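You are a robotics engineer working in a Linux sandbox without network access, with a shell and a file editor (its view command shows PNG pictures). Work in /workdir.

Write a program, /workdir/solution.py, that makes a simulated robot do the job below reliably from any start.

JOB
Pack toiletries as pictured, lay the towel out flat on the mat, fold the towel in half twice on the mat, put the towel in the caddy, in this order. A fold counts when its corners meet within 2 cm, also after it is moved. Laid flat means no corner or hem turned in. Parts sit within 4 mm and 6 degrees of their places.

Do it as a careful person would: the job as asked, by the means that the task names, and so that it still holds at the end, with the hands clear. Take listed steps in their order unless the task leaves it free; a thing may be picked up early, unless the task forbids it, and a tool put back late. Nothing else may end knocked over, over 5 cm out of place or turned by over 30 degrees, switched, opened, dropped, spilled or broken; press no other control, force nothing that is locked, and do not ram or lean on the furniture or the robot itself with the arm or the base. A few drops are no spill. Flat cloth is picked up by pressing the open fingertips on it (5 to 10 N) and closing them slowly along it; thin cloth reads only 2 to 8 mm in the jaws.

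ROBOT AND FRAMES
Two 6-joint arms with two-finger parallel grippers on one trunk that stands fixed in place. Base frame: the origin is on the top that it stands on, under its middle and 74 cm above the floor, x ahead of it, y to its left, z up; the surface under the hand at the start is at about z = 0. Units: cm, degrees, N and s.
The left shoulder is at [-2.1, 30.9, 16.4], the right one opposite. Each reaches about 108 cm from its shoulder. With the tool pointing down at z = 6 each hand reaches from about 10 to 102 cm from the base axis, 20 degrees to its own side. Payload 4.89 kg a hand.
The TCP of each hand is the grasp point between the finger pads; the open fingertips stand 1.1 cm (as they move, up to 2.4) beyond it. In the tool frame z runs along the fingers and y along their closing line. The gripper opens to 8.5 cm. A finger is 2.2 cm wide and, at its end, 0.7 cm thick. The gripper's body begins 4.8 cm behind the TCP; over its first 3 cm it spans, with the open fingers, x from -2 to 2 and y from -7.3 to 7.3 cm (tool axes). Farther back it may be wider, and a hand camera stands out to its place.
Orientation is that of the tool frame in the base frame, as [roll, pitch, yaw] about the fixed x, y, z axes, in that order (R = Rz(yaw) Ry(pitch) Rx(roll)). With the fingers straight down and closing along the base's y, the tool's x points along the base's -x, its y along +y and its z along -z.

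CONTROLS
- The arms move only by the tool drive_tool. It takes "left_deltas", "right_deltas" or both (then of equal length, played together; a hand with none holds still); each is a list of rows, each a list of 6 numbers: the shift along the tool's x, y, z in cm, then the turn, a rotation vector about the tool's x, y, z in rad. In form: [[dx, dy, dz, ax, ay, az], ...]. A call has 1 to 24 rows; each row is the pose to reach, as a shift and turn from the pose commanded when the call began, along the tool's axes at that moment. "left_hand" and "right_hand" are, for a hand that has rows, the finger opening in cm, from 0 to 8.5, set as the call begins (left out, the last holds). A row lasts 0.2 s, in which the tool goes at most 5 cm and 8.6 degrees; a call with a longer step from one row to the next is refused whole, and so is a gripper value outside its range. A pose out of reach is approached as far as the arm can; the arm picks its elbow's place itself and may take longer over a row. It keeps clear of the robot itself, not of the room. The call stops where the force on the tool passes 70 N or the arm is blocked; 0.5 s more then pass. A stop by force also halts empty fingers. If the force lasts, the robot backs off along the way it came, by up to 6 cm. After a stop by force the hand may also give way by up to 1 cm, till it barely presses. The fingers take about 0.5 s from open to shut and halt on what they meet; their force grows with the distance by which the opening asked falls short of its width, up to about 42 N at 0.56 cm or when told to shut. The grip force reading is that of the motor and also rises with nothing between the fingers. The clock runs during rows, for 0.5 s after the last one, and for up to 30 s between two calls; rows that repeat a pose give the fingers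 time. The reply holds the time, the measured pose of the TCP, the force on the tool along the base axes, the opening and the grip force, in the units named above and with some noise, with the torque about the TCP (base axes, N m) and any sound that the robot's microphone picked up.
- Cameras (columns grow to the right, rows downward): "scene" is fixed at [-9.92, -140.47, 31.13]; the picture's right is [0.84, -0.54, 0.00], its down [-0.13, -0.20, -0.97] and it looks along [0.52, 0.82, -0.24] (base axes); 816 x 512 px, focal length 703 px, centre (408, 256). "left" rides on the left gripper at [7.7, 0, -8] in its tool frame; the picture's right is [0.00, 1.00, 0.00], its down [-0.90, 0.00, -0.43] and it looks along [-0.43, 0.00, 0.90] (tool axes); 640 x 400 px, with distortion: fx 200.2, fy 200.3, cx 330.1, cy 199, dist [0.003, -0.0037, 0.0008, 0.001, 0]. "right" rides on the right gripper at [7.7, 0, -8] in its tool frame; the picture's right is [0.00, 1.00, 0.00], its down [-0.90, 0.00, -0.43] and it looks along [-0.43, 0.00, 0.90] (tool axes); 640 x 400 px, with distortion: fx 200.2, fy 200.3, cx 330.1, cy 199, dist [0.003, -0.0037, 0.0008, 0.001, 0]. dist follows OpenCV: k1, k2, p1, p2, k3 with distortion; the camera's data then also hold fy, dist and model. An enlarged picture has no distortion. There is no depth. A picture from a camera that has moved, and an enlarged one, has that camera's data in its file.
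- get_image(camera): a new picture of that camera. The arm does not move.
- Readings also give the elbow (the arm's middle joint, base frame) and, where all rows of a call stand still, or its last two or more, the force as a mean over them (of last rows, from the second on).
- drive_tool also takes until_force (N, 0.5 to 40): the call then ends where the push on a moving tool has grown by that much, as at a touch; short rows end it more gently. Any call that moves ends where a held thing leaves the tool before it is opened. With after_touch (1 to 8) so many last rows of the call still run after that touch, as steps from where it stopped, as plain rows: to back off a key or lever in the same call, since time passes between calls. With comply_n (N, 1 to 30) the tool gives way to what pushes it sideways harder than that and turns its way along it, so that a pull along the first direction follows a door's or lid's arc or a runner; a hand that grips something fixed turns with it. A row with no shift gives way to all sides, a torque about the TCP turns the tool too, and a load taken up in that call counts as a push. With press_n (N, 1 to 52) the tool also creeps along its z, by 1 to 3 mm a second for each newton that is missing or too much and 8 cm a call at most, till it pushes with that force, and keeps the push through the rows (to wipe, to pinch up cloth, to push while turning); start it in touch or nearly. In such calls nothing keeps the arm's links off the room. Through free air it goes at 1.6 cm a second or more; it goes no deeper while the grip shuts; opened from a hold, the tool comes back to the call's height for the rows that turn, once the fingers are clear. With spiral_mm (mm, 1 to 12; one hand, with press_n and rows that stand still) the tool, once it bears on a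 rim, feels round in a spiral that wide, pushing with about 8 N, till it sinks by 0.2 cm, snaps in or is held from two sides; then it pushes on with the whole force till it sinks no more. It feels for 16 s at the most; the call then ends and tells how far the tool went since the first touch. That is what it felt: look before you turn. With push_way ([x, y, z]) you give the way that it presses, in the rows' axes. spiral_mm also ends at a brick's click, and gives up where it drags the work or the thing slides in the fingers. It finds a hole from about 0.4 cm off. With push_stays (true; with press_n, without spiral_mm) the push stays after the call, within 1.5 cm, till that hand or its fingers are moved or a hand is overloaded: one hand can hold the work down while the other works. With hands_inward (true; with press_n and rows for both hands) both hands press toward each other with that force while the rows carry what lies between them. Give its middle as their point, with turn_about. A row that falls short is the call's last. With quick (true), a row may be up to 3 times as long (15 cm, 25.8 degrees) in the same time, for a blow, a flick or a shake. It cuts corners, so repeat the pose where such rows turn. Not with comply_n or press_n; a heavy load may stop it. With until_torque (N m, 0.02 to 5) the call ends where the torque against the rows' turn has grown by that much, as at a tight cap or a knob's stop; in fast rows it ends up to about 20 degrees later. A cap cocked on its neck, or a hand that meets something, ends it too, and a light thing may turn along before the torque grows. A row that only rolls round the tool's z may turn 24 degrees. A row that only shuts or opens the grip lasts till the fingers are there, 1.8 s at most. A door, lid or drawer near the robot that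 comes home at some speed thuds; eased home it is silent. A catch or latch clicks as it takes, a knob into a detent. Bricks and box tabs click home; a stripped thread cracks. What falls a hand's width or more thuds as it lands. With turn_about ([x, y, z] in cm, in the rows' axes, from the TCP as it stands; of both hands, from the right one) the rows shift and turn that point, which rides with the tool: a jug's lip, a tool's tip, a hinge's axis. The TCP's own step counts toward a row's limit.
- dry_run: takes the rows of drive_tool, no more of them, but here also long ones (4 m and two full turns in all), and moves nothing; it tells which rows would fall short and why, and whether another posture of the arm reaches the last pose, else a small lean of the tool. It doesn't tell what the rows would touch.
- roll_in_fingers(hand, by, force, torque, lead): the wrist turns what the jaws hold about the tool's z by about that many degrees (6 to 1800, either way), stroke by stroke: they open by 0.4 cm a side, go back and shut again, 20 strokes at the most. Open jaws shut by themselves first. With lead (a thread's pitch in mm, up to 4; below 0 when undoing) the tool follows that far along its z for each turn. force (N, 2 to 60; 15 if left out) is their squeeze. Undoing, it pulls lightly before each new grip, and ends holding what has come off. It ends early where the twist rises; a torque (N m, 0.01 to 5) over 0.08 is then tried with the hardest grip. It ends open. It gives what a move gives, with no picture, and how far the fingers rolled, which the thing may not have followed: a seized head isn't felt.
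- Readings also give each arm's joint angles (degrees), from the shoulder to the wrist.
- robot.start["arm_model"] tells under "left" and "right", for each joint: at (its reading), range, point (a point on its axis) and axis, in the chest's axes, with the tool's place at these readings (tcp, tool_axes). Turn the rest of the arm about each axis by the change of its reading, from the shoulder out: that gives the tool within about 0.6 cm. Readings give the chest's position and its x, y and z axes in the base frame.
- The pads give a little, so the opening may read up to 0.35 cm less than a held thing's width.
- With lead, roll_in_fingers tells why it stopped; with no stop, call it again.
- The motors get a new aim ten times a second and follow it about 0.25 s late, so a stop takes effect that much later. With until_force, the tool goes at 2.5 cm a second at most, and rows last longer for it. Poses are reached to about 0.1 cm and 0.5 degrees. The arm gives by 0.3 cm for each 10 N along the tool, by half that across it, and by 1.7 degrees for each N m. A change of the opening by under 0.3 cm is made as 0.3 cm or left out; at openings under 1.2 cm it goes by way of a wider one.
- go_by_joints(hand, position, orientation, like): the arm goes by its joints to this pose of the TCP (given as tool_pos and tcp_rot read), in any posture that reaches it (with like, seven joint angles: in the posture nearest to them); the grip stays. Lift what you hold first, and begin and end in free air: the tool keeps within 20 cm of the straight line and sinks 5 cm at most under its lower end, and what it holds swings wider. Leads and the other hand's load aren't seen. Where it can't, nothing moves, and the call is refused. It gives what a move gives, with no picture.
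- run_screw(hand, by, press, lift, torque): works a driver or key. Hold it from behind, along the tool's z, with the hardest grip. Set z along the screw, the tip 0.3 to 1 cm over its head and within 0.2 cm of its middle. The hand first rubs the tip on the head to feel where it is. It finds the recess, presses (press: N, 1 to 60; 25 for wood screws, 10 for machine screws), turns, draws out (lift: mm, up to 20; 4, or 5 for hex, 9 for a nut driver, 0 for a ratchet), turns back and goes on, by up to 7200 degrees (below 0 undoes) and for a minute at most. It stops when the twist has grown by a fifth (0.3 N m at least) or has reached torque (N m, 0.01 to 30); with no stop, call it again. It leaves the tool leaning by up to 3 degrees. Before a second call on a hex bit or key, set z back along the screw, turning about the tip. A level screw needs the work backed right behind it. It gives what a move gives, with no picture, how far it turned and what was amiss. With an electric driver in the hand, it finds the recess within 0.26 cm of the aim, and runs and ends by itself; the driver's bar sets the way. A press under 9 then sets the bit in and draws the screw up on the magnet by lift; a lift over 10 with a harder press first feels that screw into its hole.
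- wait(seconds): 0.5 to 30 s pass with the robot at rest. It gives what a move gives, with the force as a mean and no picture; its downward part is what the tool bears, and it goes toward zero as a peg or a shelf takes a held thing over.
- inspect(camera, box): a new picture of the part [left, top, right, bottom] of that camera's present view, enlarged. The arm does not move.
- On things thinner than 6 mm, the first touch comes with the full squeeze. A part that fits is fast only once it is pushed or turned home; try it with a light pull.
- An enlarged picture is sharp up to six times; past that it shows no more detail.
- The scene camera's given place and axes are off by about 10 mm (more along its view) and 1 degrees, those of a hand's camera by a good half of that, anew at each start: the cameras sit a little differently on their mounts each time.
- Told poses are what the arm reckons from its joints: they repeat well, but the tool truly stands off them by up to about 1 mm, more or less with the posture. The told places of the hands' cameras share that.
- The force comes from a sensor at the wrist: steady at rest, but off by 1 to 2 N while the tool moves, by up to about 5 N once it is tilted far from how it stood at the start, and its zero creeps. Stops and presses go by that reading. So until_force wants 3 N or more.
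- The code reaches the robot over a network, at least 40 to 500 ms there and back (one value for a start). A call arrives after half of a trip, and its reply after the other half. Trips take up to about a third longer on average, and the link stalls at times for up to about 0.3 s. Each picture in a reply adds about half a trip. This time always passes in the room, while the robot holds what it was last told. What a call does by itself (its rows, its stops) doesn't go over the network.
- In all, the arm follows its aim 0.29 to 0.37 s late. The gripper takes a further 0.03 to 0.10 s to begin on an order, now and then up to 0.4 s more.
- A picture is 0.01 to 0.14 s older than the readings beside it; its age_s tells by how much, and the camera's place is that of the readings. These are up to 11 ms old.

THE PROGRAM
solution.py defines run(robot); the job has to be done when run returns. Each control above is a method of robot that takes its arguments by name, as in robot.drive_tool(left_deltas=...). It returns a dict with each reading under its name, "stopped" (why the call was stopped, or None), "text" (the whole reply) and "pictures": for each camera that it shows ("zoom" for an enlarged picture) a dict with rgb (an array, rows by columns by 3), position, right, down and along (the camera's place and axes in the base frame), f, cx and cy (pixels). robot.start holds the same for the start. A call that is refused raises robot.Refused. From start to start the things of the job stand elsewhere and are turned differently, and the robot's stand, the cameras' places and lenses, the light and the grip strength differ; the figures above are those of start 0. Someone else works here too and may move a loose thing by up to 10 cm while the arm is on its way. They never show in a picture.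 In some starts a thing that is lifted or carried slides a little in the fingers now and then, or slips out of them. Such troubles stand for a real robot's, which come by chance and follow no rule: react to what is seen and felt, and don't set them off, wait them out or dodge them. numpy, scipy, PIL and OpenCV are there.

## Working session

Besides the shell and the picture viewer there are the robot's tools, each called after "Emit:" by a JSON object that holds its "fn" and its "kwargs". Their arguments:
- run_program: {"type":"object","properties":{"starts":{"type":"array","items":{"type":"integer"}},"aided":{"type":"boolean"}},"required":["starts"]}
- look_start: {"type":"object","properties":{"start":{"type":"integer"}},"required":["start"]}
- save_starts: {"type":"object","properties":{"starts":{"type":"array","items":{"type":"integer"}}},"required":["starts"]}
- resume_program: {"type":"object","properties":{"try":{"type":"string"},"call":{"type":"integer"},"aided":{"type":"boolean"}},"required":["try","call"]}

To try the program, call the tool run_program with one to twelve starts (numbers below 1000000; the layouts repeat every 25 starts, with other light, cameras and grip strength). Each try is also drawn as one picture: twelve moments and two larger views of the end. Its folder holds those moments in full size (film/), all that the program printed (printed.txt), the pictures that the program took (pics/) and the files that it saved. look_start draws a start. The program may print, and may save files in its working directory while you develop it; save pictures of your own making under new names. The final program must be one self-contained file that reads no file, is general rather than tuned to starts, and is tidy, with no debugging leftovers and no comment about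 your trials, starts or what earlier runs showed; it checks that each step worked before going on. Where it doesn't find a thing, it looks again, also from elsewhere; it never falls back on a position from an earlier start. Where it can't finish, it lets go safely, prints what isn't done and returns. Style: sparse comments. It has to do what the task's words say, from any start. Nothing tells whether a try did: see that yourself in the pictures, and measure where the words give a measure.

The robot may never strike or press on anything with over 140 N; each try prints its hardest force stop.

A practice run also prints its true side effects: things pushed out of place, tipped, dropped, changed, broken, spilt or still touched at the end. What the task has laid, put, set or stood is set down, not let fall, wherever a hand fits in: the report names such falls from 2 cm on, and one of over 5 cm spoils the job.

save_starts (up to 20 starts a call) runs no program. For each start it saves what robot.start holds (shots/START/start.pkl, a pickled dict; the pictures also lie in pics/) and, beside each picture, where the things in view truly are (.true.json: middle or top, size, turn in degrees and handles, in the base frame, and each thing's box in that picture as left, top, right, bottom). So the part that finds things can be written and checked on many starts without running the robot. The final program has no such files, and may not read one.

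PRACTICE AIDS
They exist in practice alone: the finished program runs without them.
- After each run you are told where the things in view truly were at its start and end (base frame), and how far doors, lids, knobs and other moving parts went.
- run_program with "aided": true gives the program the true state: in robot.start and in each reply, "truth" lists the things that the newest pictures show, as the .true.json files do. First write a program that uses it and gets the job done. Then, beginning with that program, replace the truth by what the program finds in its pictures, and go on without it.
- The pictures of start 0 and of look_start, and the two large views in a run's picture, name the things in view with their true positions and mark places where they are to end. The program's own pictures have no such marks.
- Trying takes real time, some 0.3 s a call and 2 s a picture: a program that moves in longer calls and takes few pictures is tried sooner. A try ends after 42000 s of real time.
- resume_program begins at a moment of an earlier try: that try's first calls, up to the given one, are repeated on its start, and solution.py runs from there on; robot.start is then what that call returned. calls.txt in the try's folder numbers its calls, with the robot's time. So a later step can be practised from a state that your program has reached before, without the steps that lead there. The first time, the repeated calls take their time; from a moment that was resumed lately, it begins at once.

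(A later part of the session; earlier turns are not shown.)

```bash
cd /workdir && sed -n 1,420p src/c_pack.py
```

```text
# ---------------------------------------------------------------- packing

def upper_frame(part, pose, widest=7.5):
    """A frame in the part's middle, z along its most upright axis and y across a width that the
    jaws can take, and the part's size along that frame's axes."""
    up = np.argmax(abs(pose[2, :3]))
    across = next(axis for axis in (1, 0, 2) if axis != up and part.size[axis] < widest)
    y, z = pose[:3, across], pose[:3, up] * np.sign(pose[2, up])
    middle = pose @ frame(z=part.size[2] / 2)
    middle[:3, :3] = np.transpose([np.cross(y, z), y, z])
    return nearest_turn(middle, -45), part.size[[3 - up - across, across, up]]


def is_hollow(view, part, pose):
    """Tells an open side, with its shaded inner walls, from a plain top."""
    middle, size = upper_frame(part, pose)
    steps = np.linspace(-1, 1, 24) * (0.32 if part is CAP else 0.43)
    grid = np.stack(np.meshgrid(steps, steps, [0.5]), -1)[:, :, 0] * size
    shade = view.sample(view.log[..., 1], apply(middle, grid))
    note("hollow", part.name, 100 * np.percentile(abs(shade - cv2.GaussianBlur(shade, (0, 0), 2)), 60))
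    return np.percentile(abs(shade - cv2.GaussianBlur(shade, (0, 0), 2)), 60) > 0.025


def by_label(views, pose):
    """The bottle's pose, turned so that its label is on its -y side."""
    side, view = max(((apply(inv(pose), spot(view.camera))[1], view) for view in views), key=lambda s: abs(s[0]))
    face = [(x, 1.4 * np.sign(side), z) for x in (-1, 0, 1) for z in (3.2, 4, 4.8)]
    labelled = view.sample(view.mask(PURPLE), apply(pose, face)).mean() < 0.5
    return pose if labelled == (side < 0) else pose @ frame(yaw=180)


def posture(part, sightings, rough):
    """The pose that explains the sightings best: upright, else leaning or lying."""
    def misfit(pose):
        return np.mean([s.misfit(pose) + 3 * max(0, 0.9 - s.agreement(pose)) for s in sightings])

    upright = min((fit(sightings, rough @ frame(z=0.4, yaw=yaw), UPRIGHT) for yaw in (0, 90)), key=misfit)
    note("upright", part.name, upright, misfit(upright))
    if misfit(upright) < 0.8:
        return upright
    guesses = [rough @ frame(0, 0, 2, yaw, *lean) @ frame(z=-part.size[2] / 2)
               for yaw in (0, 90, 180, 270) for lean in ((0, 0), (35, 0), (0, 35), (90, 0), (0, 90))]
    other = min((fit(sightings, guess, ANYHOW) for guess in guesses), key=misfit)
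    note("other", other, tilt(other), misfit(other))
    if misfit(other) > 0.75 * misfit(upright) or abs(wrap(tilt(other), 180)) < {BOTTLE: 15, CAP: 45}.get(part, 4):
        return upright
    if part is CAP:
        half = frame(z=part.size[2] / 2)
        return frame(*spot(other @ half), bearing(other[:, 2]), 90) @ inv(half)
    return other


class Packer:
    """Puts the five parts into the caddy with one hand, in the leaflet's order."""

    LOOK_HEIGHT = 14.5
    CARRY_HEIGHT = 4.6

    def __init__(self, arm):
        self.arm = arm
        self.caddy = None
        self.poses = {}
        self.handled = set()
        self.bottle_play = np.zeros(3)

    def run(self):
        self.find_caddy()
        for part in PARTS:
            for _ in range(16):
                try:
                    self.pack(part)
                    break
                except Setback:
                    note("SETBACK", where())
                    self.back_off()
            else:
                raise Unfinished(f"the {part.name} would not go into its place")

    def pack(self, part):
        """A part that has slipped from the fingers may lie in its seat, just beside it or anyhow."""
        if part in self.handled and self.is_seated(part, 0.9 if part is CAP else 0.3):
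            if not part.clicks or self.press_home(part):
                return
        sightings = self.find(part)
        pose = self.poses[part]
        if part in (DISH, SOAP, LID) and apart(pose, self.seat(part)) < 4 and tilt(pose) < 30:
            self.slide(part, self.seat(part))
            raise Setback
        if tilt(pose) > 1 or self.is_cramped(part):
            self.resettle(part)
            raise Setback
        self.place(part, self.pick(part, sightings))
        expect(self.is_seated(part))

    def check(self):
        """The lid and the cap, on top of the rest, show whether all is still in place."""
        for part in (LID, CAP):
            if not self.is_seated(part):
                raise Unfinished(f"the {part.name} has left its place")

    def back_off(self):
        if self.arm.is_holding():
            self.arm.put_down()
        self.arm.rise(max(1, self.LOOK_HEIGHT - self.arm.pose[2, 3]), step=2)

    def seat(self, part):
        seat = self.caddy @ frame(*part.seat, -90)
        return shifted(seat, *self.bottle_play) if part is CAP else seat

    # finding

    def find_caddy(self):
        """Finds the caddy, calibrates the hand's camera on it and notes where the parts stand."""
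        arm = self.arm
        for y in (-45, -80, -15) * 2:
            arm.travel(tool(34, y, 40), 38)
            for guess, sighting in arm.look().candidates(CADDY):
                guess = fit([sighting], guess, ON_LEVEL)
                if sighting.agreement(guess) < 0.7:
                    continue
                x, y, _ = spot(guess)
                views = []
                for pose in (tool(39, y + 12, 24), tool(40, y + 10, 22, -160), tool(x + 11, y, 14.5, -90)):
                    arm.travel(pose, 22)
                    views.append(arm.look(apply(pose, (8, 0, 20))))
                    guess = fit([views[-1].sighting(CADDY, guess)], guess, ON_LEVEL)
                found, gap = calibrate(arm, views, {CADDY: guess})
                note("calibrated", gap, found[CADDY])
                if gap < 0.6:
                    self.caddy = min((found[CADDY], found[CADDY] @ frame(yaw=180)), key=lambda pose: views[0].sample(
                        views[0].log[..., 2], apply(pose, [BOTTLE.seat]))[0])
                    for view in views[:2]:
                        self.notice(view, PARTS)
                    return
                arm.mount = np.eye(4)
        raise Unfinished("the caddy was not found")

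    def follow_caddy(self, view, least=0.0):
        """Tells how far the caddy has moved; a picture of a part of it can't tell less than the least."""
        pose = self.caddy
        for _ in range(2):
            pose = fit([view.sighting(CADDY, pose)], pose, ON_LEVEL)
        moved = norm(apply(pose, DISH.seat) - apply(self.caddy, DISH.seat))
        if moved > least:
            self.caddy = pose
        return moved

    def notice(self, view, parts):
        """Keeps the places of those parts that the picture shows standing upright."""
        for part in parts:
            for rough, sighting in view.candidates(part):
                pose = max((fit([sighting], rough @ frame(z=0.4, yaw=yaw), ON_LEVEL) for yaw in (0, 90)),
                           key=sighting.agreement)
                if sighting.agreement(pose) > 0.75 and self.may_be(part, view, pose):
                    self.poses[part] = pose

    def may_be(self, part, view, pose):
        """The dish and its lid have one colour and size; once handled, either may have turned over."""
        if part.colour is not GREEN:
            return True
        if part not in self.handled:
            return is_hollow(view, part, pose) == (part is DISH)
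        twin = self.poses.get(LID if part is DISH else DISH)
        return twin is None or apart(twin, pose) > 1 or is_hollow(view, part, pose) == (part is DISH)

    def look_down_on(self, point, aside=(0, 2)):
        x, y = np.clip(point[0] + aside[0], 31, 50), point[1] + aside[1] - CAMERA_OFFSET
        self.arm.travel(tool(x, y, self.LOOK_HEIGHT, -90))
        return self.arm.look(point)

    def whereabouts(self, part):
        """Where the part was last seen, then where its colour shows from elsewhere."""
        if part in self.poses:
            yield self.poses[part]
        y = self.caddy[1, 3]
        for lookout in (tool(38, y + 6, 26, -90), tool(40, y + 18, 28), tool(39, y, 30), tool(39, y + 38, 30),
                        tool(34, y + 14, 30, -150)):
            self.arm.travel(lookout, opening=8.5)
            view = self.arm.look(apply(lookout, (8, 0, 20)))
            self.follow_caddy(view)
            yield from (rough for rough, _ in view.candidates(part))

    def find(self, part):
        """Measures the part's pose from two sides and returns the sightings."""
        for place in self.whereabouts(part):
            above = self.look_down_on(spot(place))
            for rough, first in sorted(above.candidates(part), key=lambda found: apart(found[0], place)):
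                aside = self.look_down_on(spot(rough), (-7 if rough[0, 3] > 38 else 7, 9))
                for _, second in sorted(aside.candidates(part), key=lambda found: apart(found[0], rough))[:1]:
                    pose = posture(part, [first, second], rough)
                    if min(first.agreement(pose), second.agreement(pose)) < 0.6 or not self.may_be(part, above, pose):
                        continue
                    if part is BOTTLE:
                        pose = by_label([above, aside], pose)
                    elif abs(tilt(pose) - 90) > 40:
                        right_side_up = part is SOAP or is_hollow(above, part, pose) == (part is DISH)
                        pose = pose if right_side_up == (tilt(pose) < 90) else pose @ frame(z=part.size[2], roll=180)
                    if PARTS.index(part) < PARTS.index(BOTTLE):
                        self.notice(aside, [BOTTLE])
                    self.poses[part] = pose
                    return [first, second]
        raise Unfinished(f"the {part.name} was not found")

    def is_seated(self, part, slack=0.4):
        view = self.look_down_on(spot(self.seat(part)))
        self.follow_caddy(view)
        seat = self.seat(part)
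        seen = view.sighting(part, seat)
        pose = fit([seen], seat, ON_LEVEL)
        note("seated", part.name, spot(pose) - spot(seat), turn_between(seat, pose), seen.agreement(pose), seen.misfit(pose), self.caddy)
        if part is BOTTLE:
            self.bottle_play = spot(pose) - spot(seat)
        if part.colour is GREEN and is_hollow(view, part, pose) != (part is DISH):
            return False
        return apart(pose, seat) < slack and seen.agreement(pose) > 0.8 and \
            (part is CAP or norm(turn_between(seat, pose)) < 5)

    # handling

    def grasp(self, part):
        pose = nearest_turn(self.poses[part], -45)
        x, y, z = spot(pose)
        tips = tool(x, y, z + part.grip_height, -90 if part is CAP else heading(pose))
        return self.arm.within_reach(tips) @ frame(z=-tip_reach(part.grip_width))

    def is_cramped(self, part):
        """The dish's low rim gives no hold to a leaning hand; by the bottle the cap can't be taken squarely."""
        if part is CAP:
            return self.is_by_bottle(self.poses[part])
        return part is DISH and tilt(self.grasp(part) @ DOWN) > 2 and not self.is_in_bay(self.poses[part])

    def is_by_bottle(self, pose):
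        return norm((self.seat(CAP) - pose)[:2, 3]) < 8

    def round_grip(self, middle):
        """The frame to take the cap in; beside the bottle the hand turns its narrow side to it and leans away."""
        x, y, z = spot(self.seat(CAP)) - spot(middle)
        if z < 2 or not self.is_by_bottle(middle):
            return frame(*spot(middle), -90)
        return nearest_turn(frame(*spot(middle), bearing((x, y)), -15), -45)

    def pick(self, part, sightings):
        """Takes hold of an upright part after a last close look; returns its pose in the tool frame."""
        arm = self.arm
        rise = part.size[2] - part.grip_height + 1.5
        hover = shifted(self.grasp(part), z=rise)
        arm.travel(at_height(hover, self.LOOK_HEIGHT), opening=part.grip_width + 1.6)
        expect(arm.move(hover, until_force=8))
        sightings = [*sightings, arm.look(spot(self.poses[part])).sighting(part, self.poses[part])]
        pose = fit(sightings, self.poses[part], UPRIGHT)
        note("close", pose, np.array([(s.misfit(pose), s.agreement(pose)) for s in sightings]))
        expect(apart(pose, self.poses[part]) < 0.5 and sightings[-1].agreement(pose) > 0.75)
        self.poses[part] = pose
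        grasp = self.grasp(part)
        self.grip(part, part.grip_width, shifted(grasp, z=rise - 0.7), grasp)
        x, _, z = apply(inv(arm.pose), spot(pose))
        squared = nearest_turn(frame(*apply(arm.pose, (x, 0, z)), heading(arm.pose)),
                               heading(pose if part is BOTTLE else arm.pose))
        return inv(arm.pose) @ squared

    def grip(self, part, width, hover, grasp):
        arm, across = self.arm, grasp[:2, 1]
        self.handled.add(part)
        tips = grasp @ frame(z=tip_reach(width))
        for side in (-1, 1):
            if self.is_wall_between(tips, tips @ frame(0, side * (width / 2 + 1.2))):
                self.make_room(part, -side * across)
        if not arm.move(hover, grasp, until_force=6) and apart(arm.pose, grasp) > 0.5:
            arm.stay(4, press_n=6)
            moment = arm.reading("moment")
            self.make_room(part, across * np.sign(across @ (moment[1], -moment[0])))
        if not arm.stay(2, opening=width - 0.7) or abs(arm.opening - width) > 0.5:
            arm.stay(opening=min(8.5, width + 2.5))
            raise Setback

    def make_room(self, part, away):
        """One finger finds no room: slides the part away from that side by its top, for another attempt."""
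        note("blocked", away)
        self.arm.rise(4, step=1)
        middle, size = upper_frame(part, self.poses[part])
        if size[2] < 5:
            self.slide(part, shifted(middle, *2.5 * away))
        raise Setback

    def slide(self, part, goal):
        """Takes the part's middle to the goal under fingertips that press on its top."""
        arm = self.arm
        middle, size = upper_frame(part, self.poses[part])
        opening = max(0, size[0] - 4.5)
        top = nearest_turn(tool(*apply(middle, (0, 0, size[2] / 2)), heading(middle) + 90), -45)
        top = arm.within_reach(top) @ frame(z=-tip_reach(opening))
        note("slide", middle, tilt(middle), goal)
        arm.travel(at_height(top, self.LOOK_HEIGHT), opening=opening)
        expect(arm.move(shifted(top, z=2), until_force=6))
        arm.move(shifted(top, z=-2), step=0.4, until_force=4)
        way, turn = (goal - middle)[:2, 3], wrap(heading(goal) - heading(middle), 180)
        arm.move(turned(shifted(arm.pose, *way + 0.3 * unit(way)), (0, 0, turn)), step=0.3, press_n=3)

    def carry(self, part, held, goal, height):
        """Carries the part low over the table, on the robot's side of the standing bottle."""
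        arm = self.arm
        start = arm.pose @ held
        stops = [at_height(pose, max(height, start[2, 3] + 1.5)) for pose in (start, goal)]
        if BOTTLE in self.poses and BOTTLE not in self.handled and not self.is_in_bay(start):
            lane = self.poses[BOTTLE][0, 3] - 9.5
            stops[1:1] = [shifted(pose, x=min(0, lane - pose[0, 3])) for pose in stops]
        stops.append(at_height(goal, max(height, goal[2, 3])))
        stops[1:] = map(arm.within_reach, stops[1:])
        arrived = arm.move(*(pose @ inv(held) for pose in stops), step=1.6)
        self.poses[part] = at_height(arm.pose @ held, 0.4)
        expect(arrived)

    def is_in_bay(self, pose):
        x, y, _ = apply(inv(self.caddy), spot(pose))
        return -17 < x < 7.5 and abs(y) < 9

    def is_wall_between(self, tips, finger):
        x, _, z = apply(inv(self.caddy), spot(tips))
        return x < 7.5 and z < CADDY.size[2] and self.is_in_bay(tips) != self.is_in_bay(finger)

    def resettle(self, part):
        """Lays a leaning or lying part in the empty towel bay; from there, turns it up by a quarter."""
        arm, pose = self.arm, self.poses[part]
        in_dish = part is SOAP and apart(pose, self.seat(part)) < 4.5
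        middle, size = upper_frame(part, pose, 5 if in_dish else 7.5)
        goal = self.caddy @ frame(0.5, 3, 0.4 + size[2] / 2, -90)
        lean, height = 0, size[2] / 2 + (2 if self.is_in_bay(middle) and tilt(middle) < 8 else self.CARRY_HEIGHT)
        if part is CAP and abs(tilt(pose) - 90) > 45:
            middle = self.round_grip(middle)
        elif tilt(middle) < 12:
            middle = frame(*spot(middle), heading(middle))
        if part is BOTTLE and middle[:3, 0] @ pose[:3, 2] < -0.7:
            goal = goal @ frame(3, yaw=150)
        elif tilt(pose) > 60 and apart(middle, goal) < 2 and norm(turn_between(middle, goal)) < 20:
            goal = self.caddy @ frame(0.5, -5, 0.4 + size[0] / 2, -90, -90)
            lean, height = 52, norm(size[::2]) / 2 + 1.5
        depth = min(size[2] / 2 - (1.3 if lean else 0.6), 0.2 if in_dish else 2)
        grasp = middle @ DOWN @ frame(0.3 * bool(lean), 0, depth, pitch=lean)
        grasp = (grasp if lean else arm.within_reach(grasp)) @ frame(z=-tip_reach(size[1]))
        note("resettle", part.name, middle, size, lean, goal)
        arm.travel(at_height(grasp, self.LOOK_HEIGHT), opening=min(8.5, size[1] + 2))
        self.grip(part, size[1], shifted(grasp, z=3), grasp)
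        self.carry(part, inv(arm.pose) @ middle, goal, height)
        arm.put_down()
        arm.move(arm.pose @ frame(z=-5), step=1)

    def place(self, part, held):
        arm, clicks = self.arm, self.arm.rig.clicks
        above = max(self.CARRY_HEIGHT, part.seat[2] + 2.2) - part.seat[2]
        for _ in range(4):
            self.carry(part, held, self.caddy @ frame(2.7, 2, self.CARRY_HEIGHT, -90), self.CARRY_HEIGHT)
            view = arm.look()
            if self.follow_caddy(view, least=0.5) < 1:
                break
        goal = self.seat(part) @ inv(self.slid(view, part, held))
        note("slid", spot(self.slid(view, part, held)) - spot(held), self.caddy)
        expect(arm.move(at_height(arm.pose, goal[2, 3] + above), shifted(goal, z=above), step=1.6))
        around = [shifted(goal, *apply(frame(yaw=yaw), (0.2, 0, 0))) for yaw in (90, 270, 30, 210, 150, 330)]
        if not any(self.sink(part, held, aim) for aim in (goal, *around)):
            expect(arm.rise(1.5, step=0.5))
            expect(arm.move(arm.within_reach(shifted(self.poses[part], z=above)) @ inv(held), step=1.6))
            raise Setback
        self.poses[part] = self.seat(part)
        arm.stay(opening=part.grip_width + 0.8)
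        arm.rise(part.size[2] - part.grip_height + 2.5, step=2)
        if part.clicks and arm.rig.clicks == clicks:
            expect(self.press_home(part))

    def sink(self, part, held, goal):
        """Lowers the held part and presses on it; if it doesn't go in, lifts it off again."""
        arm, clicks = self.arm, self.arm.rig.clicks
        arm.move(at_height(goal, arm.pose[2, 3]), shifted(goal, z=-0.3), step=0.3, until_force=5)
        for _ in range(2):
            expect(arm.reading("grip_force") > 8)
            arm.stay(6, press_n=12)
            note("press", spot(arm.pose) - spot(goal))
            if arm.rig.clicks > clicks or arm.pose[2, 3] < goal[2, 3] + 0.3 or \
                    (arm.pose @ self.slid(arm.look(), part, held))[2, 3] < part.seat[2] + 0.25:
                return True
        expect(arm.rise(1.2, step=0.5))
        return False

    def slid(self, view, part, held):
        """The part's pose in the tool frame, as far as it has slid down between the fingers."""
        pose = self.arm.pose @ held
        sunk = pose[2, 3] - fit([view.sighting(part, pose)], pose, SLID_DOWN)[2, 3]
        return held @ frame(z=-sunk) if sunk > 0.25 else held

    def press_home(self, part):
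        """Presses on a lid or cap with the shut fingers; tells whether it has clicked or sits low enough."""
        arm, clicks = self.arm, self.arm.rig.clicks
        top = self.seat(part) @ frame(z=part.size[2] + tip_reach(0)) @ DOWN
        arm.stay(opening=0)
        arm.travel(shifted(top, z=1.8), 0)
        arm.move(shifted(top, z=-0.5), step=0.3, until_force=5)
        note("top", spot(arm.pose) - spot(top))
        on_top = abs(arm.pose[2, 3] - top[2, 3] - 0.2) < 0.5
        for force in (20, 35, 52, 52):
            if on_top and arm.rig.clicks == clicks:
                arm.stay(4, press_n=force)
                note("push", spot(arm.pose) - spot(top))
        home = on_top and (arm.rig.clicks > clicks or arm.pose[2, 3] < top[2, 3] + 0.15)
        arm.rise(4, step=2)
        return home
```

```bash
cd /workdir && cat src/a_core.py src/b_vision.py
```

```text
"""Packs the toiletries, lays the towel on the mat, folds it twice and puts it in the caddy.

Lengths are in cm and angles in degrees. A pose is a 4 x 4 matrix in the base frame.
"""
from dataclasses import dataclass

import cv2
import numpy as np
from numpy.linalg import inv, norm
from scipy.ndimage import gaussian_filter1d, map_coordinates
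from scipy.spatial import ConvexHull
from scipy.spatial.transform import Rotation


class Unfinished(Exception):
    """A step of the job can't be brought to its end."""


class Setback(Exception):
    """One attempt at a step went wrong; the step may be tried again."""


def expect(condition):
    if not condition:
        raise Setback


# ---------------------------------------------------------------- geometry

DOWN = np.diag([-1.0, 1.0, -1.0, 1.0])
CAMERA_OFFSET = 7.7


def frame(x=0.0, y=0.0, z=0.0, yaw=0.0, pitch=0.0, roll=0.0):
    pose = np.eye(4)
    pose[:3, :3] = Rotation.from_euler("xyz", [roll, pitch, yaw], degrees=True).as_matrix()
    pose[:3, 3] = x, y, z
    return pose


def tool(x, y, z, yaw=0.0):
    """Fingers down; at yaw 0 they close along y and the camera is on the robot's side."""
    return frame(x, y, z, yaw) @ DOWN


def spot(pose):
    return pose[:3, 3].copy()


def bearing(vector):
    return np.degrees(np.arctan2(vector[1], vector[0]))


def heading(pose):
    return wrap(bearing(pose[:, 1]) - 90)


def wrap(angle, period=360):
    return (angle + period / 2) % period - period / 2


def unit(vector):
    return np.asarray(vector) / (norm(vector, axis=-1, keepdims=True) + 1e-12)


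def shifted(pose, x=0.0, y=0.0, z=0.0):
    return frame(x, y, z) @ pose


def at_height(pose, z):
    return shifted(pose, z=z - pose[2, 3])


def turned(pose, turn):
    """The pose turned in its place by a rotation vector in base axes."""
    pose = pose.copy()
    pose[:3, :3] = Rotation.from_rotvec(turn, degrees=True).as_matrix() @ pose[:3, :3]
    return pose


def offset(values):
    return turned(frame(*values[:3]), values[3:6])


def turn_between(a, b):
    return Rotation.from_matrix(b[:3, :3] @ a[:3, :3].T).as_rotvec(degrees=True)


def nearest_turn(pose, yaw):
    """Of a pose and its half turn, the one that heads nearer to this yaw."""
    return pose if abs(wrap(heading(pose) - yaw)) <= 90 else pose @ frame(yaw=180)


def tilt(pose):
    return np.degrees(np.arccos(np.clip(pose[2, 2], -1, 1)))


def apart(a, b):
    return norm(spot(a) - spot(b))


def apply(pose, points):
    return np.asarray(points) @ pose[:3, :3].T + pose[:3, 3]


def line(a, b, step=4.0):
    shift, turn = spot(b) - spot(a), turn_between(a, b)
    rows = int(max(norm(shift) / step, norm(turn) / 7.5)) + 1
    return [turned(shifted(a, *shift * k), turn * k) for k in np.arange(1, rows + 1) / rows]


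def block(length, width, bottom, top, corner=0.0, edge=0.0):
    """Points that span a box with rounded upright corners and rounded level edges."""
    points = []
    for lean in np.radians([0, 30, 60, 90] if edge else [0]):
        radius, inset = corner - edge * (1 - np.cos(lean)), edge * (1 - np.sin(lean))
        for angle in np.radians(np.arange(0, 91, 15) if corner else [0]):
            x = length / 2 - corner + radius * np.cos(angle)
            y = width / 2 - corner + radius * np.sin(angle)
            points += [(i * x, j * y, z) for i in (-1, 1) for j in (-1, 1)
                       for z in (bottom + inset, top - inset)]
    return np.array(points)


def tip_reach(opening):
    """How far the fingertips stand beyond the TCP."""
    return 2.4 - 0.018 * opening ** 2


def hand_shape(opening):
    """Convex pieces of the gripper in the tool frame."""
    tip, inner = tip_reach(opening), opening / 2
    pad = [(x, y, z) for x in (-1.1, 1.1)
           for y, z in ((inner, tip), (inner + 0.7, tip), (inner, tip - 3.8), (inner + 2, tip - 3.8))]
    link = [(x, y, z) for x in (-1.9, 1.9)
            for y, z in ((inner + 0.3, tip - 3.8), (inner + 3, tip - 4.5), (inner + 3, -7.5), (0, -7))]
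    palm = block(7.5, 7.5, -15, -6.5, 3.7)
    return [np.array(piece) * (1, side, 1) for piece in (pad, link) for side in (-1, 1)] + [
        np.vstack([palm, block(4, 6, -5, -4.8)])]


# ---------------------------------------------------------------- motion

class Rig:
    """The robot, its two arms and their latest readings."""

    def __init__(self, robot):
        self.robot = robot
        self.readings = dict(robot.start)
        self.left, self.right = Arm(self, "left", 1), Arm(self, "right", -1)
        self.clicks = 0

    def drive(self, paths, opening=None, **options):
        """Plays each arm's list of poses, all together; tells whether they ran to their end."""
        rows = max(map(len, paths.values()))
        paths = {arm: [arm.pose] + path + path[-1:] * (rows - len(path)) for arm, path in paths.items()}
        for first in range(0, rows, 24):
            call = dict(options)
            for arm, path in paths.items():
                steps = inv(path[first]) @ np.array(path[first + 1:first + 25])
                turns = Rotation.from_matrix(steps[:, :3, :3]).as_rotvec()
                call[f"{arm.name}_deltas"] = np.hstack([steps[:, :3, 3], turns]).round(5).tolist()
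                if opening is not None and first == 0:
                    call[f"{arm.name}_hand"] = float(opening)
            self.readings = self.robot.drive_tool(**call)
            self.clicks += "snap" in str(self.readings.get("heard"))
            if self.readings["stopped"] or "out of reach" in self.readings["text"]:
                return False
        return True


class Arm:
    NEAREST = 26.0

    def __init__(self, rig, name, side):
        self.rig, self.name, self.side = rig, name, side
        self.foot = np.array([6.0, 42.0 * side])
        self.mount, self.cast = np.eye(4), None

    def reading(self, key):
        return self.rig.readings[f"{self.name}_{key}"]

    @property
    def pose(self):
        return frame(*self.reading("tool_pos"), *self.reading("tcp_rot")[::-1])

    @property
    def opening(self):
        return self.reading("opening")

    def path(self, *poses, step=4.0):
        ends = [self.pose, *poses]
        return [pose for a, b in zip(ends, poses) for pose in line(a, b, step)]

    def move(self, *poses, step=4.0, **options):
        return self.rig.drive({self: self.path(*poses, poses[-1], step=step)}, **options)

    def stay(self, rows=1, **options):
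        return self.rig.drive({self: [self.pose] * rows}, **options)

    def rise(self, by, **options):
        """Backs off upward. After a press the aim lies deeper than the hand, so this comes first."""
        return self.move(shifted(self.pose, z=by), **options)

    def route(self, goal, height):
        """A path up to a free height, around the arm's own foot and down to the goal."""
        start = self.pose
        ends = [at_height(pose, max(height, pose[2, 3])) for pose in (start, goal)]
        keep = min(29, *(norm(pose[:2, 3] - self.foot) for pose in ends))
        middle = []
        for pose in line(*ends, 3.8):
            outward = pose[:2, 3] - self.foot
            middle.append(shifted(pose, *unit(outward) * max(0, keep - norm(outward))))
        return self.path(ends[0], *middle, goal, step=4.6) + [goal]

    def travel(self, goal, height=14.5, **options):
        for level in (height, height + 6):
            if self.rig.drive({self: self.route(goal, level)}, **options):
                return
            if "force" in str(self.rig.readings["stopped"]):
                break
        raise Unfinished(f"the {self.name} arm was stopped on its way")

    def is_holding(self):
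        return self.opening > 0.25 and self.reading("grip_force") > 8

    def put_down(self):
        self.move(at_height(self.pose, 0), step=0.4, until_force=4)
        self.stay(opening=min(8.5, self.opening + 1.6))

    def within_reach(self, pose):
        """Close to its own foot the arm gets down only with the wrist leaning outward."""
        outward = pose[:2, 3] - self.foot
        lean = np.clip(3 * (self.NEAREST - norm(outward)), 0, 30)
        return turned(pose, lean * unit([-outward[1], outward[0], 0]))

    def look(self, at=None):
        """A picture of the hand's camera: its whole view, or the part around a point."""
        box = [0, 0, 640, 400]
        if at is not None:
            x, y, z = apply(inv(self.pose @ frame(CAMERA_OFFSET, 0, -8, pitch=-25.6)), at)
            left = int(np.clip(110 + 200 * y / z, 0, 200))
            top = int(np.clip(62 - 200 * x / z, 0, 125))
            box = [left, top, left + 440, top + 275]
        return View(self, self.rig.robot.inspect(camera=self.name, box=box)["pictures"]["zoom"])


# ---------------------------------------------------------------- things and how they are seen

@dataclass(frozen=True)
class Colour:
    """A sector of the plane of log(R/G) and log(B/G), and the channel mix that shows its edges."""
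    hue: float
    spread: float
    least: float
    mix: tuple


BLUE = Colour(146, 17, 0.28, (-1, 0, 1))
GREEN = Colour(-146, 22, 0.17, (-0.6, 1, -0.4))
PINK = Colour(24, 22, 0.1, (0.55, -1, 0.45))
PURPLE = Colour(76, 30, 0.25, (0.5, -1, 0.5))
YELLOW = Colour(-82, 14, 0.5, (0.3, 0.7, -1))
TEAL = Colour(174, 11, 0.45, (-1, 1, 0))
WOOD = Colour(-58, 16, 0.19, (1, 0, -1))
GREY = Colour(115, 40, 0.0, (-1, 0, 1))
OVEREXPOSED = np.log(252)


@dataclass(eq=False)
class Thing:
    """A rigid thing as convex pieces; its origin is under its middle, x along its length."""
    name: str
    colour: Colour
    shape: list

    @property
    def size(self):
        return np.vstack(self.shape).max(0) * (2, 2, 1)


@dataclass(eq=False)
class Part(Thing):
    """The fingertips take it grip_height above its foot; its seat is given in the caddy's frame."""
    grip_width: float
    grip_height: float
    seat: tuple
    clicks: bool = False


CADDY = Thing("caddy", BLUE, [np.vstack([block(35, 19, 3.1, 3.1, 1.2), block(34.7, 18.7, 0.3, 0.3, 1.2)])])
MAT = Thing("mat", GREY, [block(40, 55, 0.2, 0.2, 1.5)])
DISH = Part("soap dish", GREEN, [block(8.6, 5.8, 0.75, 1.05), block(7.8, 5, 0.3, 1.65, 0.5)],
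            5.2, 1.25, (12.72, 3.85, 0.4))
SOAP = Part("soap", PINK, [block(6.95, 4.15, 0.1, 2.4, 0.74, 0.74)], 4.2, 1.4, (12.72, 3.85, 0.8))
LID = Part("dish lid", GREEN, [block(8.62, 5.82, 0.1, 1.95)], 5.9, 0.85, (12.72, 3.85, 1.55), clicks=True)
BOTTLE = Part("shampoo", PURPLE, [block(4.34, 2.73, 0, 8.1, 0.57, 0.57), block(1.6, 1.6, 8, 9.1, 0.8)],
              2.8, 6.2, (12.7, -5.74, 0.4))
CAP = Part("shampoo cap", YELLOW, [block(2.54, 2.54, 0, 1.58, 1.27)], 2.6, 0.4, (12.7, -5.74, 8.8), clicks=True)
PARTS = (DISH, SOAP, LID, BOTTLE, CAP)
LEAFLET_X = 55.0

# How far a fit may stray from its guess: shifts and turns along the thing's own axes.
ON_LEVEL = (5, 5, 0, 0, 0, 30)
UPRIGHT = (5, 5, 1, 0, 0, 30)
ANYHOW = (2, 2, 2, 15, 15, 30)
SLID_DOWN = (0.02, 0.05, 1, 0, 0, 0)


def opened(mask, size):
    """The mask without its parts that are thinner than this."""
    return cv2.morphologyEx(mask, cv2.MORPH_OPEN, np.ones((size, size)))


def colour_cast(log):
    """The tint that a camera gives to the white things in its picture."""
    tint = log - log[..., 1:2]
    pale = (norm(tint, axis=2) < 0.25) & (log.max(2) < OVEREXPOSED)
    return np.median(tint[pale & (log[..., 1] > np.percentile(log[pale, 1], 97) - 0.3)], axis=0)


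class View:
    """One picture of a hand's camera."""

    def __init__(self, arm, picture):
        self.arm, self.rgb = arm, picture["rgb"].astype(np.float32)
        self.focal, self.centre = picture["f"], np.array([picture["cx"], picture["cy"]]) - 0.5
        self.told = frame(*picture["position"])
        self.told[:3, :3] = np.transpose([picture["right"], picture["down"], picture["along"]])
        self.log = np.log(cv2.GaussianBlur(self.rgb, (0, 0), 0.8) + 6)
        if arm.cast is None:
            arm.cast = colour_cast(self.log)
        self.log -= np.where(self.log > OVEREXPOSED, np.minimum(arm.cast, 0), arm.cast)
        red, blue = self.log[..., 0] - self.log[..., 1], self.log[..., 2] - self.log[..., 1]
        self.hue, self.saturation = np.degrees(np.arctan2(blue, red)), np.hypot(red, blue)
        self.neutral = (self.saturation < 0.3) & (red - blue < 0.19)
        self.hand = self.silhouette(hand_shape(arm.opening), arm.pose)
        self.masks = {}

    @property
    def camera(self):
        return self.told @ self.arm.mount

    def project(self, points):
        points = apply(inv(self.camera), points)
        return self.centre + self.focal * points[..., :2] / np.maximum(points[..., 2:], 0.5)

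    def ground(self, pixels, z):
        """Where the rays through these pixels meet the level z."""
        camera = self.camera
        rays = (np.asarray(pixels) - self.centre) / self.focal @ camera[:3, :2].T + camera[:3, 2]
        return spot(camera) + rays * (z - camera[2, 3]) / np.minimum(rays[..., 2:], -0.05)

    def sample(self, image, points):
        pixels = self.project(points)
        return map_coordinates(image, [pixels[..., 1], pixels[..., 0]], order=1, mode="nearest")

    def silhouette(self, shape, pose):
        mask = np.zeros(self.hue.shape, np.uint8)
        for piece in shape:
            pixels = self.project(apply(pose, piece)).round().astype(np.int32)
            cv2.fillPoly(mask, [cv2.convexHull(pixels)], 1)
        return mask

    def mask(self, colour):
        if colour not in self.masks:
            mask = (abs(wrap(self.hue - colour.hue)) < colour.spread) & (self.saturation > colour.least)
            if colour is GREY:
                table = np.median(np.append(self.log[self.mask(WOOD) > 0, 0], 5))
                mask = self.neutral & (self.log[..., 0] < table - 0.35)
            mask &= (self.log.max(2) > 3.7) & (self.hand == 0)
            self.masks[colour] = opened(mask.astype(np.uint8), 3)
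        return self.masks[colour]

    def covering(self, thing):
        """Where other things may be in front of this one."""
        if thing is MAT:
            return opened(1 - (self.mask(GREY) | self.mask(WOOD)), 9)
        return np.max([self.mask(colour) for colour in {GREEN, PURPLE, YELLOW, TEAL} - {thing.colour}], 0)

    def blobs(self, colour):
        """Contour and area of each patch of a colour; the bottle's is closed over its label."""
        mask = self.mask(colour)
        if colour is PURPLE:
            _, labels = cv2.connectedComponents(mask)
            before_leaflet = self.ground(np.argwhere(mask)[:, ::-1], 0)[:, 0] < LEAFLET_X
            mask = mask & np.isin(labels, labels[mask > 0][before_leaflet])
            mask = cv2.morphologyEx(mask, cv2.MORPH_CLOSE, np.ones((35, 35)))
        contours, _ = cv2.findContours(mask, cv2.RETR_EXTERNAL, cv2.CHAIN_APPROX_NONE)
        return [(contour[:, 0], cv2.drawContours(np.zeros_like(self.hand), [contour], 0, 1, -1))
                for contour in contours if len(contour) > 20]

    def sighting(self, thing, pose):
        """What the picture shows of a thing that stands about at this pose."""
        expected = self.silhouette(thing.shape, pose)
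        return Sighting(self, thing, [(contour, area) for contour, area in self.blobs(thing.colour)
                                      if (area & expected).sum() > 0.25 * area.sum()])

    def candidates(self, thing):
        """A rough pose and a sighting for each patch on the table that has the thing's colour and size."""
        found = []
        for blob in self.blobs(thing.colour):
            points = self.ground(blob[0], min(thing.size[2], 3))[:, :2].astype(np.float32)
            (x, y), sides, yaw = cv2.minAreaRect(points)
            if 5 < x < LEAFLET_X and 0.4 * thing.size.min() < min(sides) and \
                    0.5 * thing.size[0] < max(sides) < 1.3 * norm(thing.size) + thing.size[2]:
                found.append((frame(x, y, 0, yaw + 90 * np.argmax(sides)), Sighting(self, thing, [blob])))
        return found


class Sighting:
    """The area and the free outline of one thing in one picture."""

    def __init__(self, view, thing, blobs):
        self.view, self.thing = view, thing
        self.area = sum((area for _, area in blobs), np.zeros_like(view.hand))
        self.hidden = view.hand | view.covering(thing)
        doubtful = cv2.dilate(self.hidden, np.ones((13, 13)), borderValue=1) | (1 - view.mask(thing.colour))
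        channel = cv2.GaussianBlur(view.rgb @ np.float32(thing.colour.mix), (0, 0), 1)
        outline = [sharpened(contour, channel)[doubtful[contour[:, 1], contour[:, 0]] == 0]
                   for contour, _ in blobs]
        outline = np.vstack([np.zeros((0, 2)), *outline])
        self.outline = outline[::1 + len(outline) // 200]

    def gaps(self, pose):
        """Distances in pixels from the outline seen to that of the thing at this pose."""
        hulls = [ConvexHull(self.view.project(apply(pose, piece))).equations for piece in self.thing.shape]
        return np.min([(self.outline @ hull[:, :2].T + hull[:, 2]).max(1) for hull in hulls], 0)

    def misfit(self, pose):
        return np.mean([*np.minimum(abs(self.gaps(pose)), 5), 5])

    def agreement(self, pose):
        expected, shown = self.view.silhouette(self.thing.shape, pose), self.hidden == 0
        return (expected & self.area)[shown].sum() / ((expected | self.area)[shown].sum() + 10)


def sharpened(contour, channel):
    """Moves each point of a contour across it to where the channel falls most steeply."""
    points = gaussian_filter1d(contour.astype(float), 1, axis=0, mode="wrap")
    outward = unit(gaussian_filter1d(points, 2.5, axis=0, order=1, mode="wrap")[:, ::-1] * (-1, 1))
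    steps = np.arange(-4, 4.1, 0.25)
    probes = points[:, None] + steps[:, None] * outward[:, None]
    profiles = map_coordinates(channel, [probes[..., 1], probes[..., 0]], order=1, mode="nearest")
    fall = -gaussian_filter1d(profiles, 2, axis=1, order=1, mode="nearest")
    weights = np.maximum(fall - 0.6 * fall.max(1, keepdims=True), 0) + 1e-9
    return points + outward * (weights @ steps / weights.sum(1))[:, None]


def solve(gaps, freedom):
    """The values, each within about its freedom, that close the gaps; stray gaps count little."""
    spread = np.diag(freedom)[np.flatnonzero(freedom)]
    shares = np.zeros(len(spread))
    for scale in (16, 8, 8, 4, 4, 2, 2, 1, 0.6, 0.6):
        now = gaps(shares @ spread)
        slopes = np.array([(gaps(shares @ spread + 1e-3 * step) - now) / 1e-3 for step in spread])
        weighted = slopes / (4 + 4 * (now / scale) ** 2)
        change = np.linalg.solve(weighted @ slopes.T + np.eye(len(spread)), weighted @ now + shares)
        shares -= change / max(1, abs(change).max())
    return shares @ spread


def fit(sightings, guess, freedom):
    def gaps(values):
        return np.concatenate([sighting.gaps(guess @ offset(values)) for sighting in sightings])

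    return guess @ offset(solve(gaps, freedom))


def calibrate(arm, views, poses):
    """Finds how the camera sits on the hand from several views of the same things.

    Returns the things' poses and the gap, in pixels, that is left in the worst view.
    """
    sightings = [view.sighting(thing, pose) for view in views for thing, pose in poses.items()]
    sightings = [s for s in sightings if len(s.outline) > 20]
    found = {}

    def gaps(values):
        arm.mount = offset(values)
        for k, thing in enumerate(poses, 1):
            found[thing] = poses[thing] @ offset(values[6 * k:])
        return np.concatenate([[0], *(s.gaps(found[s.thing]) for s in sightings)])

    gaps(solve(gaps, (0.7,) * 6 + ON_LEVEL * len(poses)))
    left = [[abs(s.gaps(found[s.thing])) for s in sightings if s.view is view] for view in views]
    return found, max(np.median(np.concatenate(each or [[np.inf]])) for each in left)
```

```bash
cd /workdir && cat src/e_run.py src/z_dev.py; cat v.sh lg.sh; cat tmp/drop.py; ls; ls runs 2>/dev/null | tail -30
```

```text
# ---------------------------------------------------------------- the job

def withdraw(arm):
    """Sets down what the hand may still hold and takes the hand clear."""
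    if arm.is_holding():
        arm.put_down()
    arm.rise(max(1, 28 - arm.pose[2, 3]), step=2)


def run(robot):
    rig = Rig(robot)
    packer = Packer(rig.right)
    to_do = "packing the toiletries; laying out, folding and stowing the towel"
    try:
        rig.drive({arm: arm.path(tool(*arm.pose[:2, 3], 38)) for arm in (rig.left, rig.right)})
        rig.left.travel(tool(36, 55, 40))
        packer.run()
        note("STAGE packed")
        to_do = "laying out, folding and stowing the towel"
        Folder(rig, packer).run()
        to_do = "packing the toiletries"
        packer.check()
    except (Unfinished, robot.Refused) as reason:
        note("UNFINISHED", reason)
        print(f"Not done: {to_do} ({reason}).")
    for arm in (rig.right, rig.left):
        withdraw(arm)


# ================================================================ dev harness
import pickle, sys, traceback
np.set_printoptions(precision=2, suppress=True, linewidth=250)
_log = open('log.txt', 'w')
def _fmt(a):
    if isinstance(a, np.ndarray) and a.shape == (4, 4): return f'{np.r_[spot(a), heading(a)]}'
    if isinstance(a, (float, np.floating)): return f'{a:.2f}'
    return str(a).replace('\n', '')
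def note(*a): print('  #', *map(_fmt, a), file=_log, flush=True)
def where(): return [f'{f.name}:{f.line[:50]}' for f in traceback.extract_tb(sys.exc_info()[2]) if f.name != 'expect'][-1]
_WATCH = ('caddy', 'soap dish', 'pink soap', 'soap dish lid', 'travel shampoo', 'shampoo cap', 'towel', 'white toiletry tray', 'caddy leaflet', 'mosquito trap', 'emergency lantern', 'charging chart')
class _Spy:
    def __init__(s, robot): s._r = robot; s.start = robot.start; s.Refused = robot.Refused; s.n = 0; s.T = {}; s.truth = robot.start.get('truth'); s.all = {}
    def __getattr__(s, name):
        f = getattr(s._r, name)
        def call(**kw):
            rep = f(**kw); s.n += 1; s.last = rep
            who = [fr.name for fr in traceback.extract_stack()[:-1] if fr.name not in ('drive', 'move', 'stay', 'travel', '_look', 'look', '<listcomp>', '<dictcomp>')][-1]
            if name == 'drive_tool':
                for h in ('left', 'right'):
                    if h + '_deltas' in kw:
                        o = {k: round(v, 1) for k, v in kw.items() if isinstance(v, (int, float))}
                        snd = [l for l in rep['text'].split('\n') if not l.startswith(('left_', 'right_', 'time_s', 'chest', 'stopped in', 'left joints', 'right joints', 'truth', 'head pan', 'stops so far'))]
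                        print(f"{s.n} {who} {h[0]} t={rep['time_s']} p={rep[h+'_tool_pos']} r={rep[h+'_tcp_rot']} F={rep[h+'_contact_force']} o={rep[h+'_opening']} g={rep[h+'_grip_force']} {o or ''} {'STOP ' + rep['stopped'].replace('the force on the tool changed by as much as was asked; the', 'touch' + ' ' * 200)[11:150].strip() if rep['stopped'] else ''} {snd or ''}", file=_log, flush=True)
            if rep.get('truth'):
                s.truth = rep['truth']
                for t in s.truth:
                    if t['name'] in _WATCH and 'centre' in t:
                        s.all[t['name']] = t
                        v = np.r_[t['centre'], t['yaw'] / 10, t['tilt'] / 10] if 'yaw' in t else np.r_[np.ravel(t['own_corners']), t['top_z']] / 3
                        if t['name'] not in s.T or abs(v - s.T[t['name']]).max() > .05:
                            s.T[t['name']] = v
                            print('      =', t['name'], *((t['centre'], t['yaw'], t['tilt']) if 'yaw' in t else (t['own_corners'], t['top_z'], t['lies_open'])), file=_log, flush=True)
            s.who = who
            return rep
        return call
_plain_look = Arm.look
def _look(self, *a, **k):
    v = _plain_look(self, *a, **k); s = self.rig.robot
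    name = f'w{s.n:03d}_{s.who}_{self.name[0]}'
    print(name, file=_log, flush=True)
    pickle.dump(dict(pic=s.last['pictures']['zoom'], truth=list(s.all.values()), mount=self.mount, st={k: x for k, x in self.rig.readings.items() if k not in ('pictures', 'truth')}), open(name + '.pkl', 'wb'))
    return v
Arm.look = _look
_plain_run = run
def run(robot):
    global SPY
    SPY = _Spy(robot)
    try: (globals().get('dev_run') or _plain_run)(SPY)
    except Exception:
        print(traceback.format_exc(), file=_log, flush=True); raise
def REL(tag, F):
    if 'towel' not in SPY.all: return ''
    c = np.array(SPY.all['towel']['own_corners']); e = apply(inv(F), c)
    print('  # REL', tag, ''.join('(%.1f %.1f)' % tuple(v) for v in (e - e[1])[[0, 2, 3], :2]), '=%.1f' % max(norm((a - b)[:2]) for a in c for b in c), 'c1', e[1].round(1), 'z0', c[0, 2], 'top', SPY.all['towel']['top_z'], file=_log, flush=True); return ''
_fails = [0]
def FAIL(): _fails[0] -= 1; return _fails[0] >= 0
def CAPFIT(packer, held):
    v = View(packer.arm, SPY.last['pictures']['zoom']); pose = packer.arm.pose @ held
    f = fit([v.sighting(CAP, pose)], pose, ON_LEVEL)
    return np.r_[spot(pose), spot(f) - spot(pose)]
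#!/bin/bash
# v.sh RUN_startN PATTERN LINES : log from first match
f=runs/$1/log.txt; n=$(grep -n "$2" $f | head -1 | cut -d: -f1)
sed -n "$n,\$p" $f | grep -v "look_down_on r\| rise r\|# hollow" | sed 's/, /,/g; s/  */ /g; s/until_force/uf/; s/right_hand/h/; s/ F=[^ ]*//; s/ t=[^ ]*//; s/(right hand)//; s/_look_down_on_r//' | cut -c1-${4:-140} | head -$3
#!/bin/bash
# lg.sh RUN FROM TO : compact log between call numbers
awk -v a=$2 -v b=$3 '/^[0-9]+ /{n=$1} /^w[0-9]+/{n=substr($1,2,3)+0} n>=a&&n<=b' runs/$1/log.txt | sed -E "s/\[.head pan[^]]*\].\]//; s/'(right|left)_hand'/h/; s/'until_force'/uf/; s/'press_n'/pn/; s/stopped in row//; s/ +/ /g; s/, /,/g; s/-?180\.0,-?0\.[01],//; s/-?179\.[89],-?0\.[01],//" | cut -c1-${4:-200}
_place = Packer.place
_dropped = set()
def _drop(self, part, held):
    if part in _dropped: return _place(self, part, held)
    _dropped.add(part)
    rng = np.random.default_rng(int(abs(self.arm.mount[0, 3]) * 1e5) + len(_dropped))
    if part in (BOTTLE, CAP) and rng.random() < 0.5: return _place(self, part, held)
    arm = self.arm
    above = max(self.CARRY_HEIGHT, part.seat[2] + 2.2) - part.seat[2]
    self.carry(part, held, self.caddy @ frame(2.7, 2, self.CARRY_HEIGHT, -90), self.CARRY_HEIGHT)
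    self.follow_caddy(arm.look())
    goal = self.seat(part) @ inv(held)
    expect(arm.move(at_height(arm.pose, goal[2, 3] + above), shifted(goal, z=above), step=1.6))
    h = rng.uniform(2, above) if part is not CAP else 1.3; d = rng.normal(0, {CAP: 0.03, BOTTLE: 0.2}.get(part, 0.6), 2)
    arm.move(shifted(goal, *d, h), step=0.5, until_force=5)
    note('TAG', f'[{part.name} h{h:.1f}]')
    arm.stay(opening=part.grip_width + 0.8)
    raise Setback
Packer.place = _drop
Folder.stow = lambda self: True
Packer.check = lambda self: None
__pycache__
build.sh
crop.py
ed.py
ends.py
exp1.py
f1.py
f2.py
last.sh
lg.sh
lib0.py
mkstate.py
mont.py
pics
rl.sh
runs
s2.py
see.py
shots
sm.sh
solution.py
src
st.py
start0
sv.sh
tab.py
tab2.py
tmp
tr.py
tv.py
two.sh
v.sh
xb.sh
123_start508
123_start513
123_start515
123_start516
123_start517
123_start518
123_start519
123_start520
123_start521
123_start522
123_start524
124_start508
124_start519
124_start520
125_start307
125_start313
125_start323
125_start34
125_start519
125_start520
125_start521
125_start59
126_start307
126_start313
126_start323
126_start34
126_start508
126_start519
126_start520
126_start521
```

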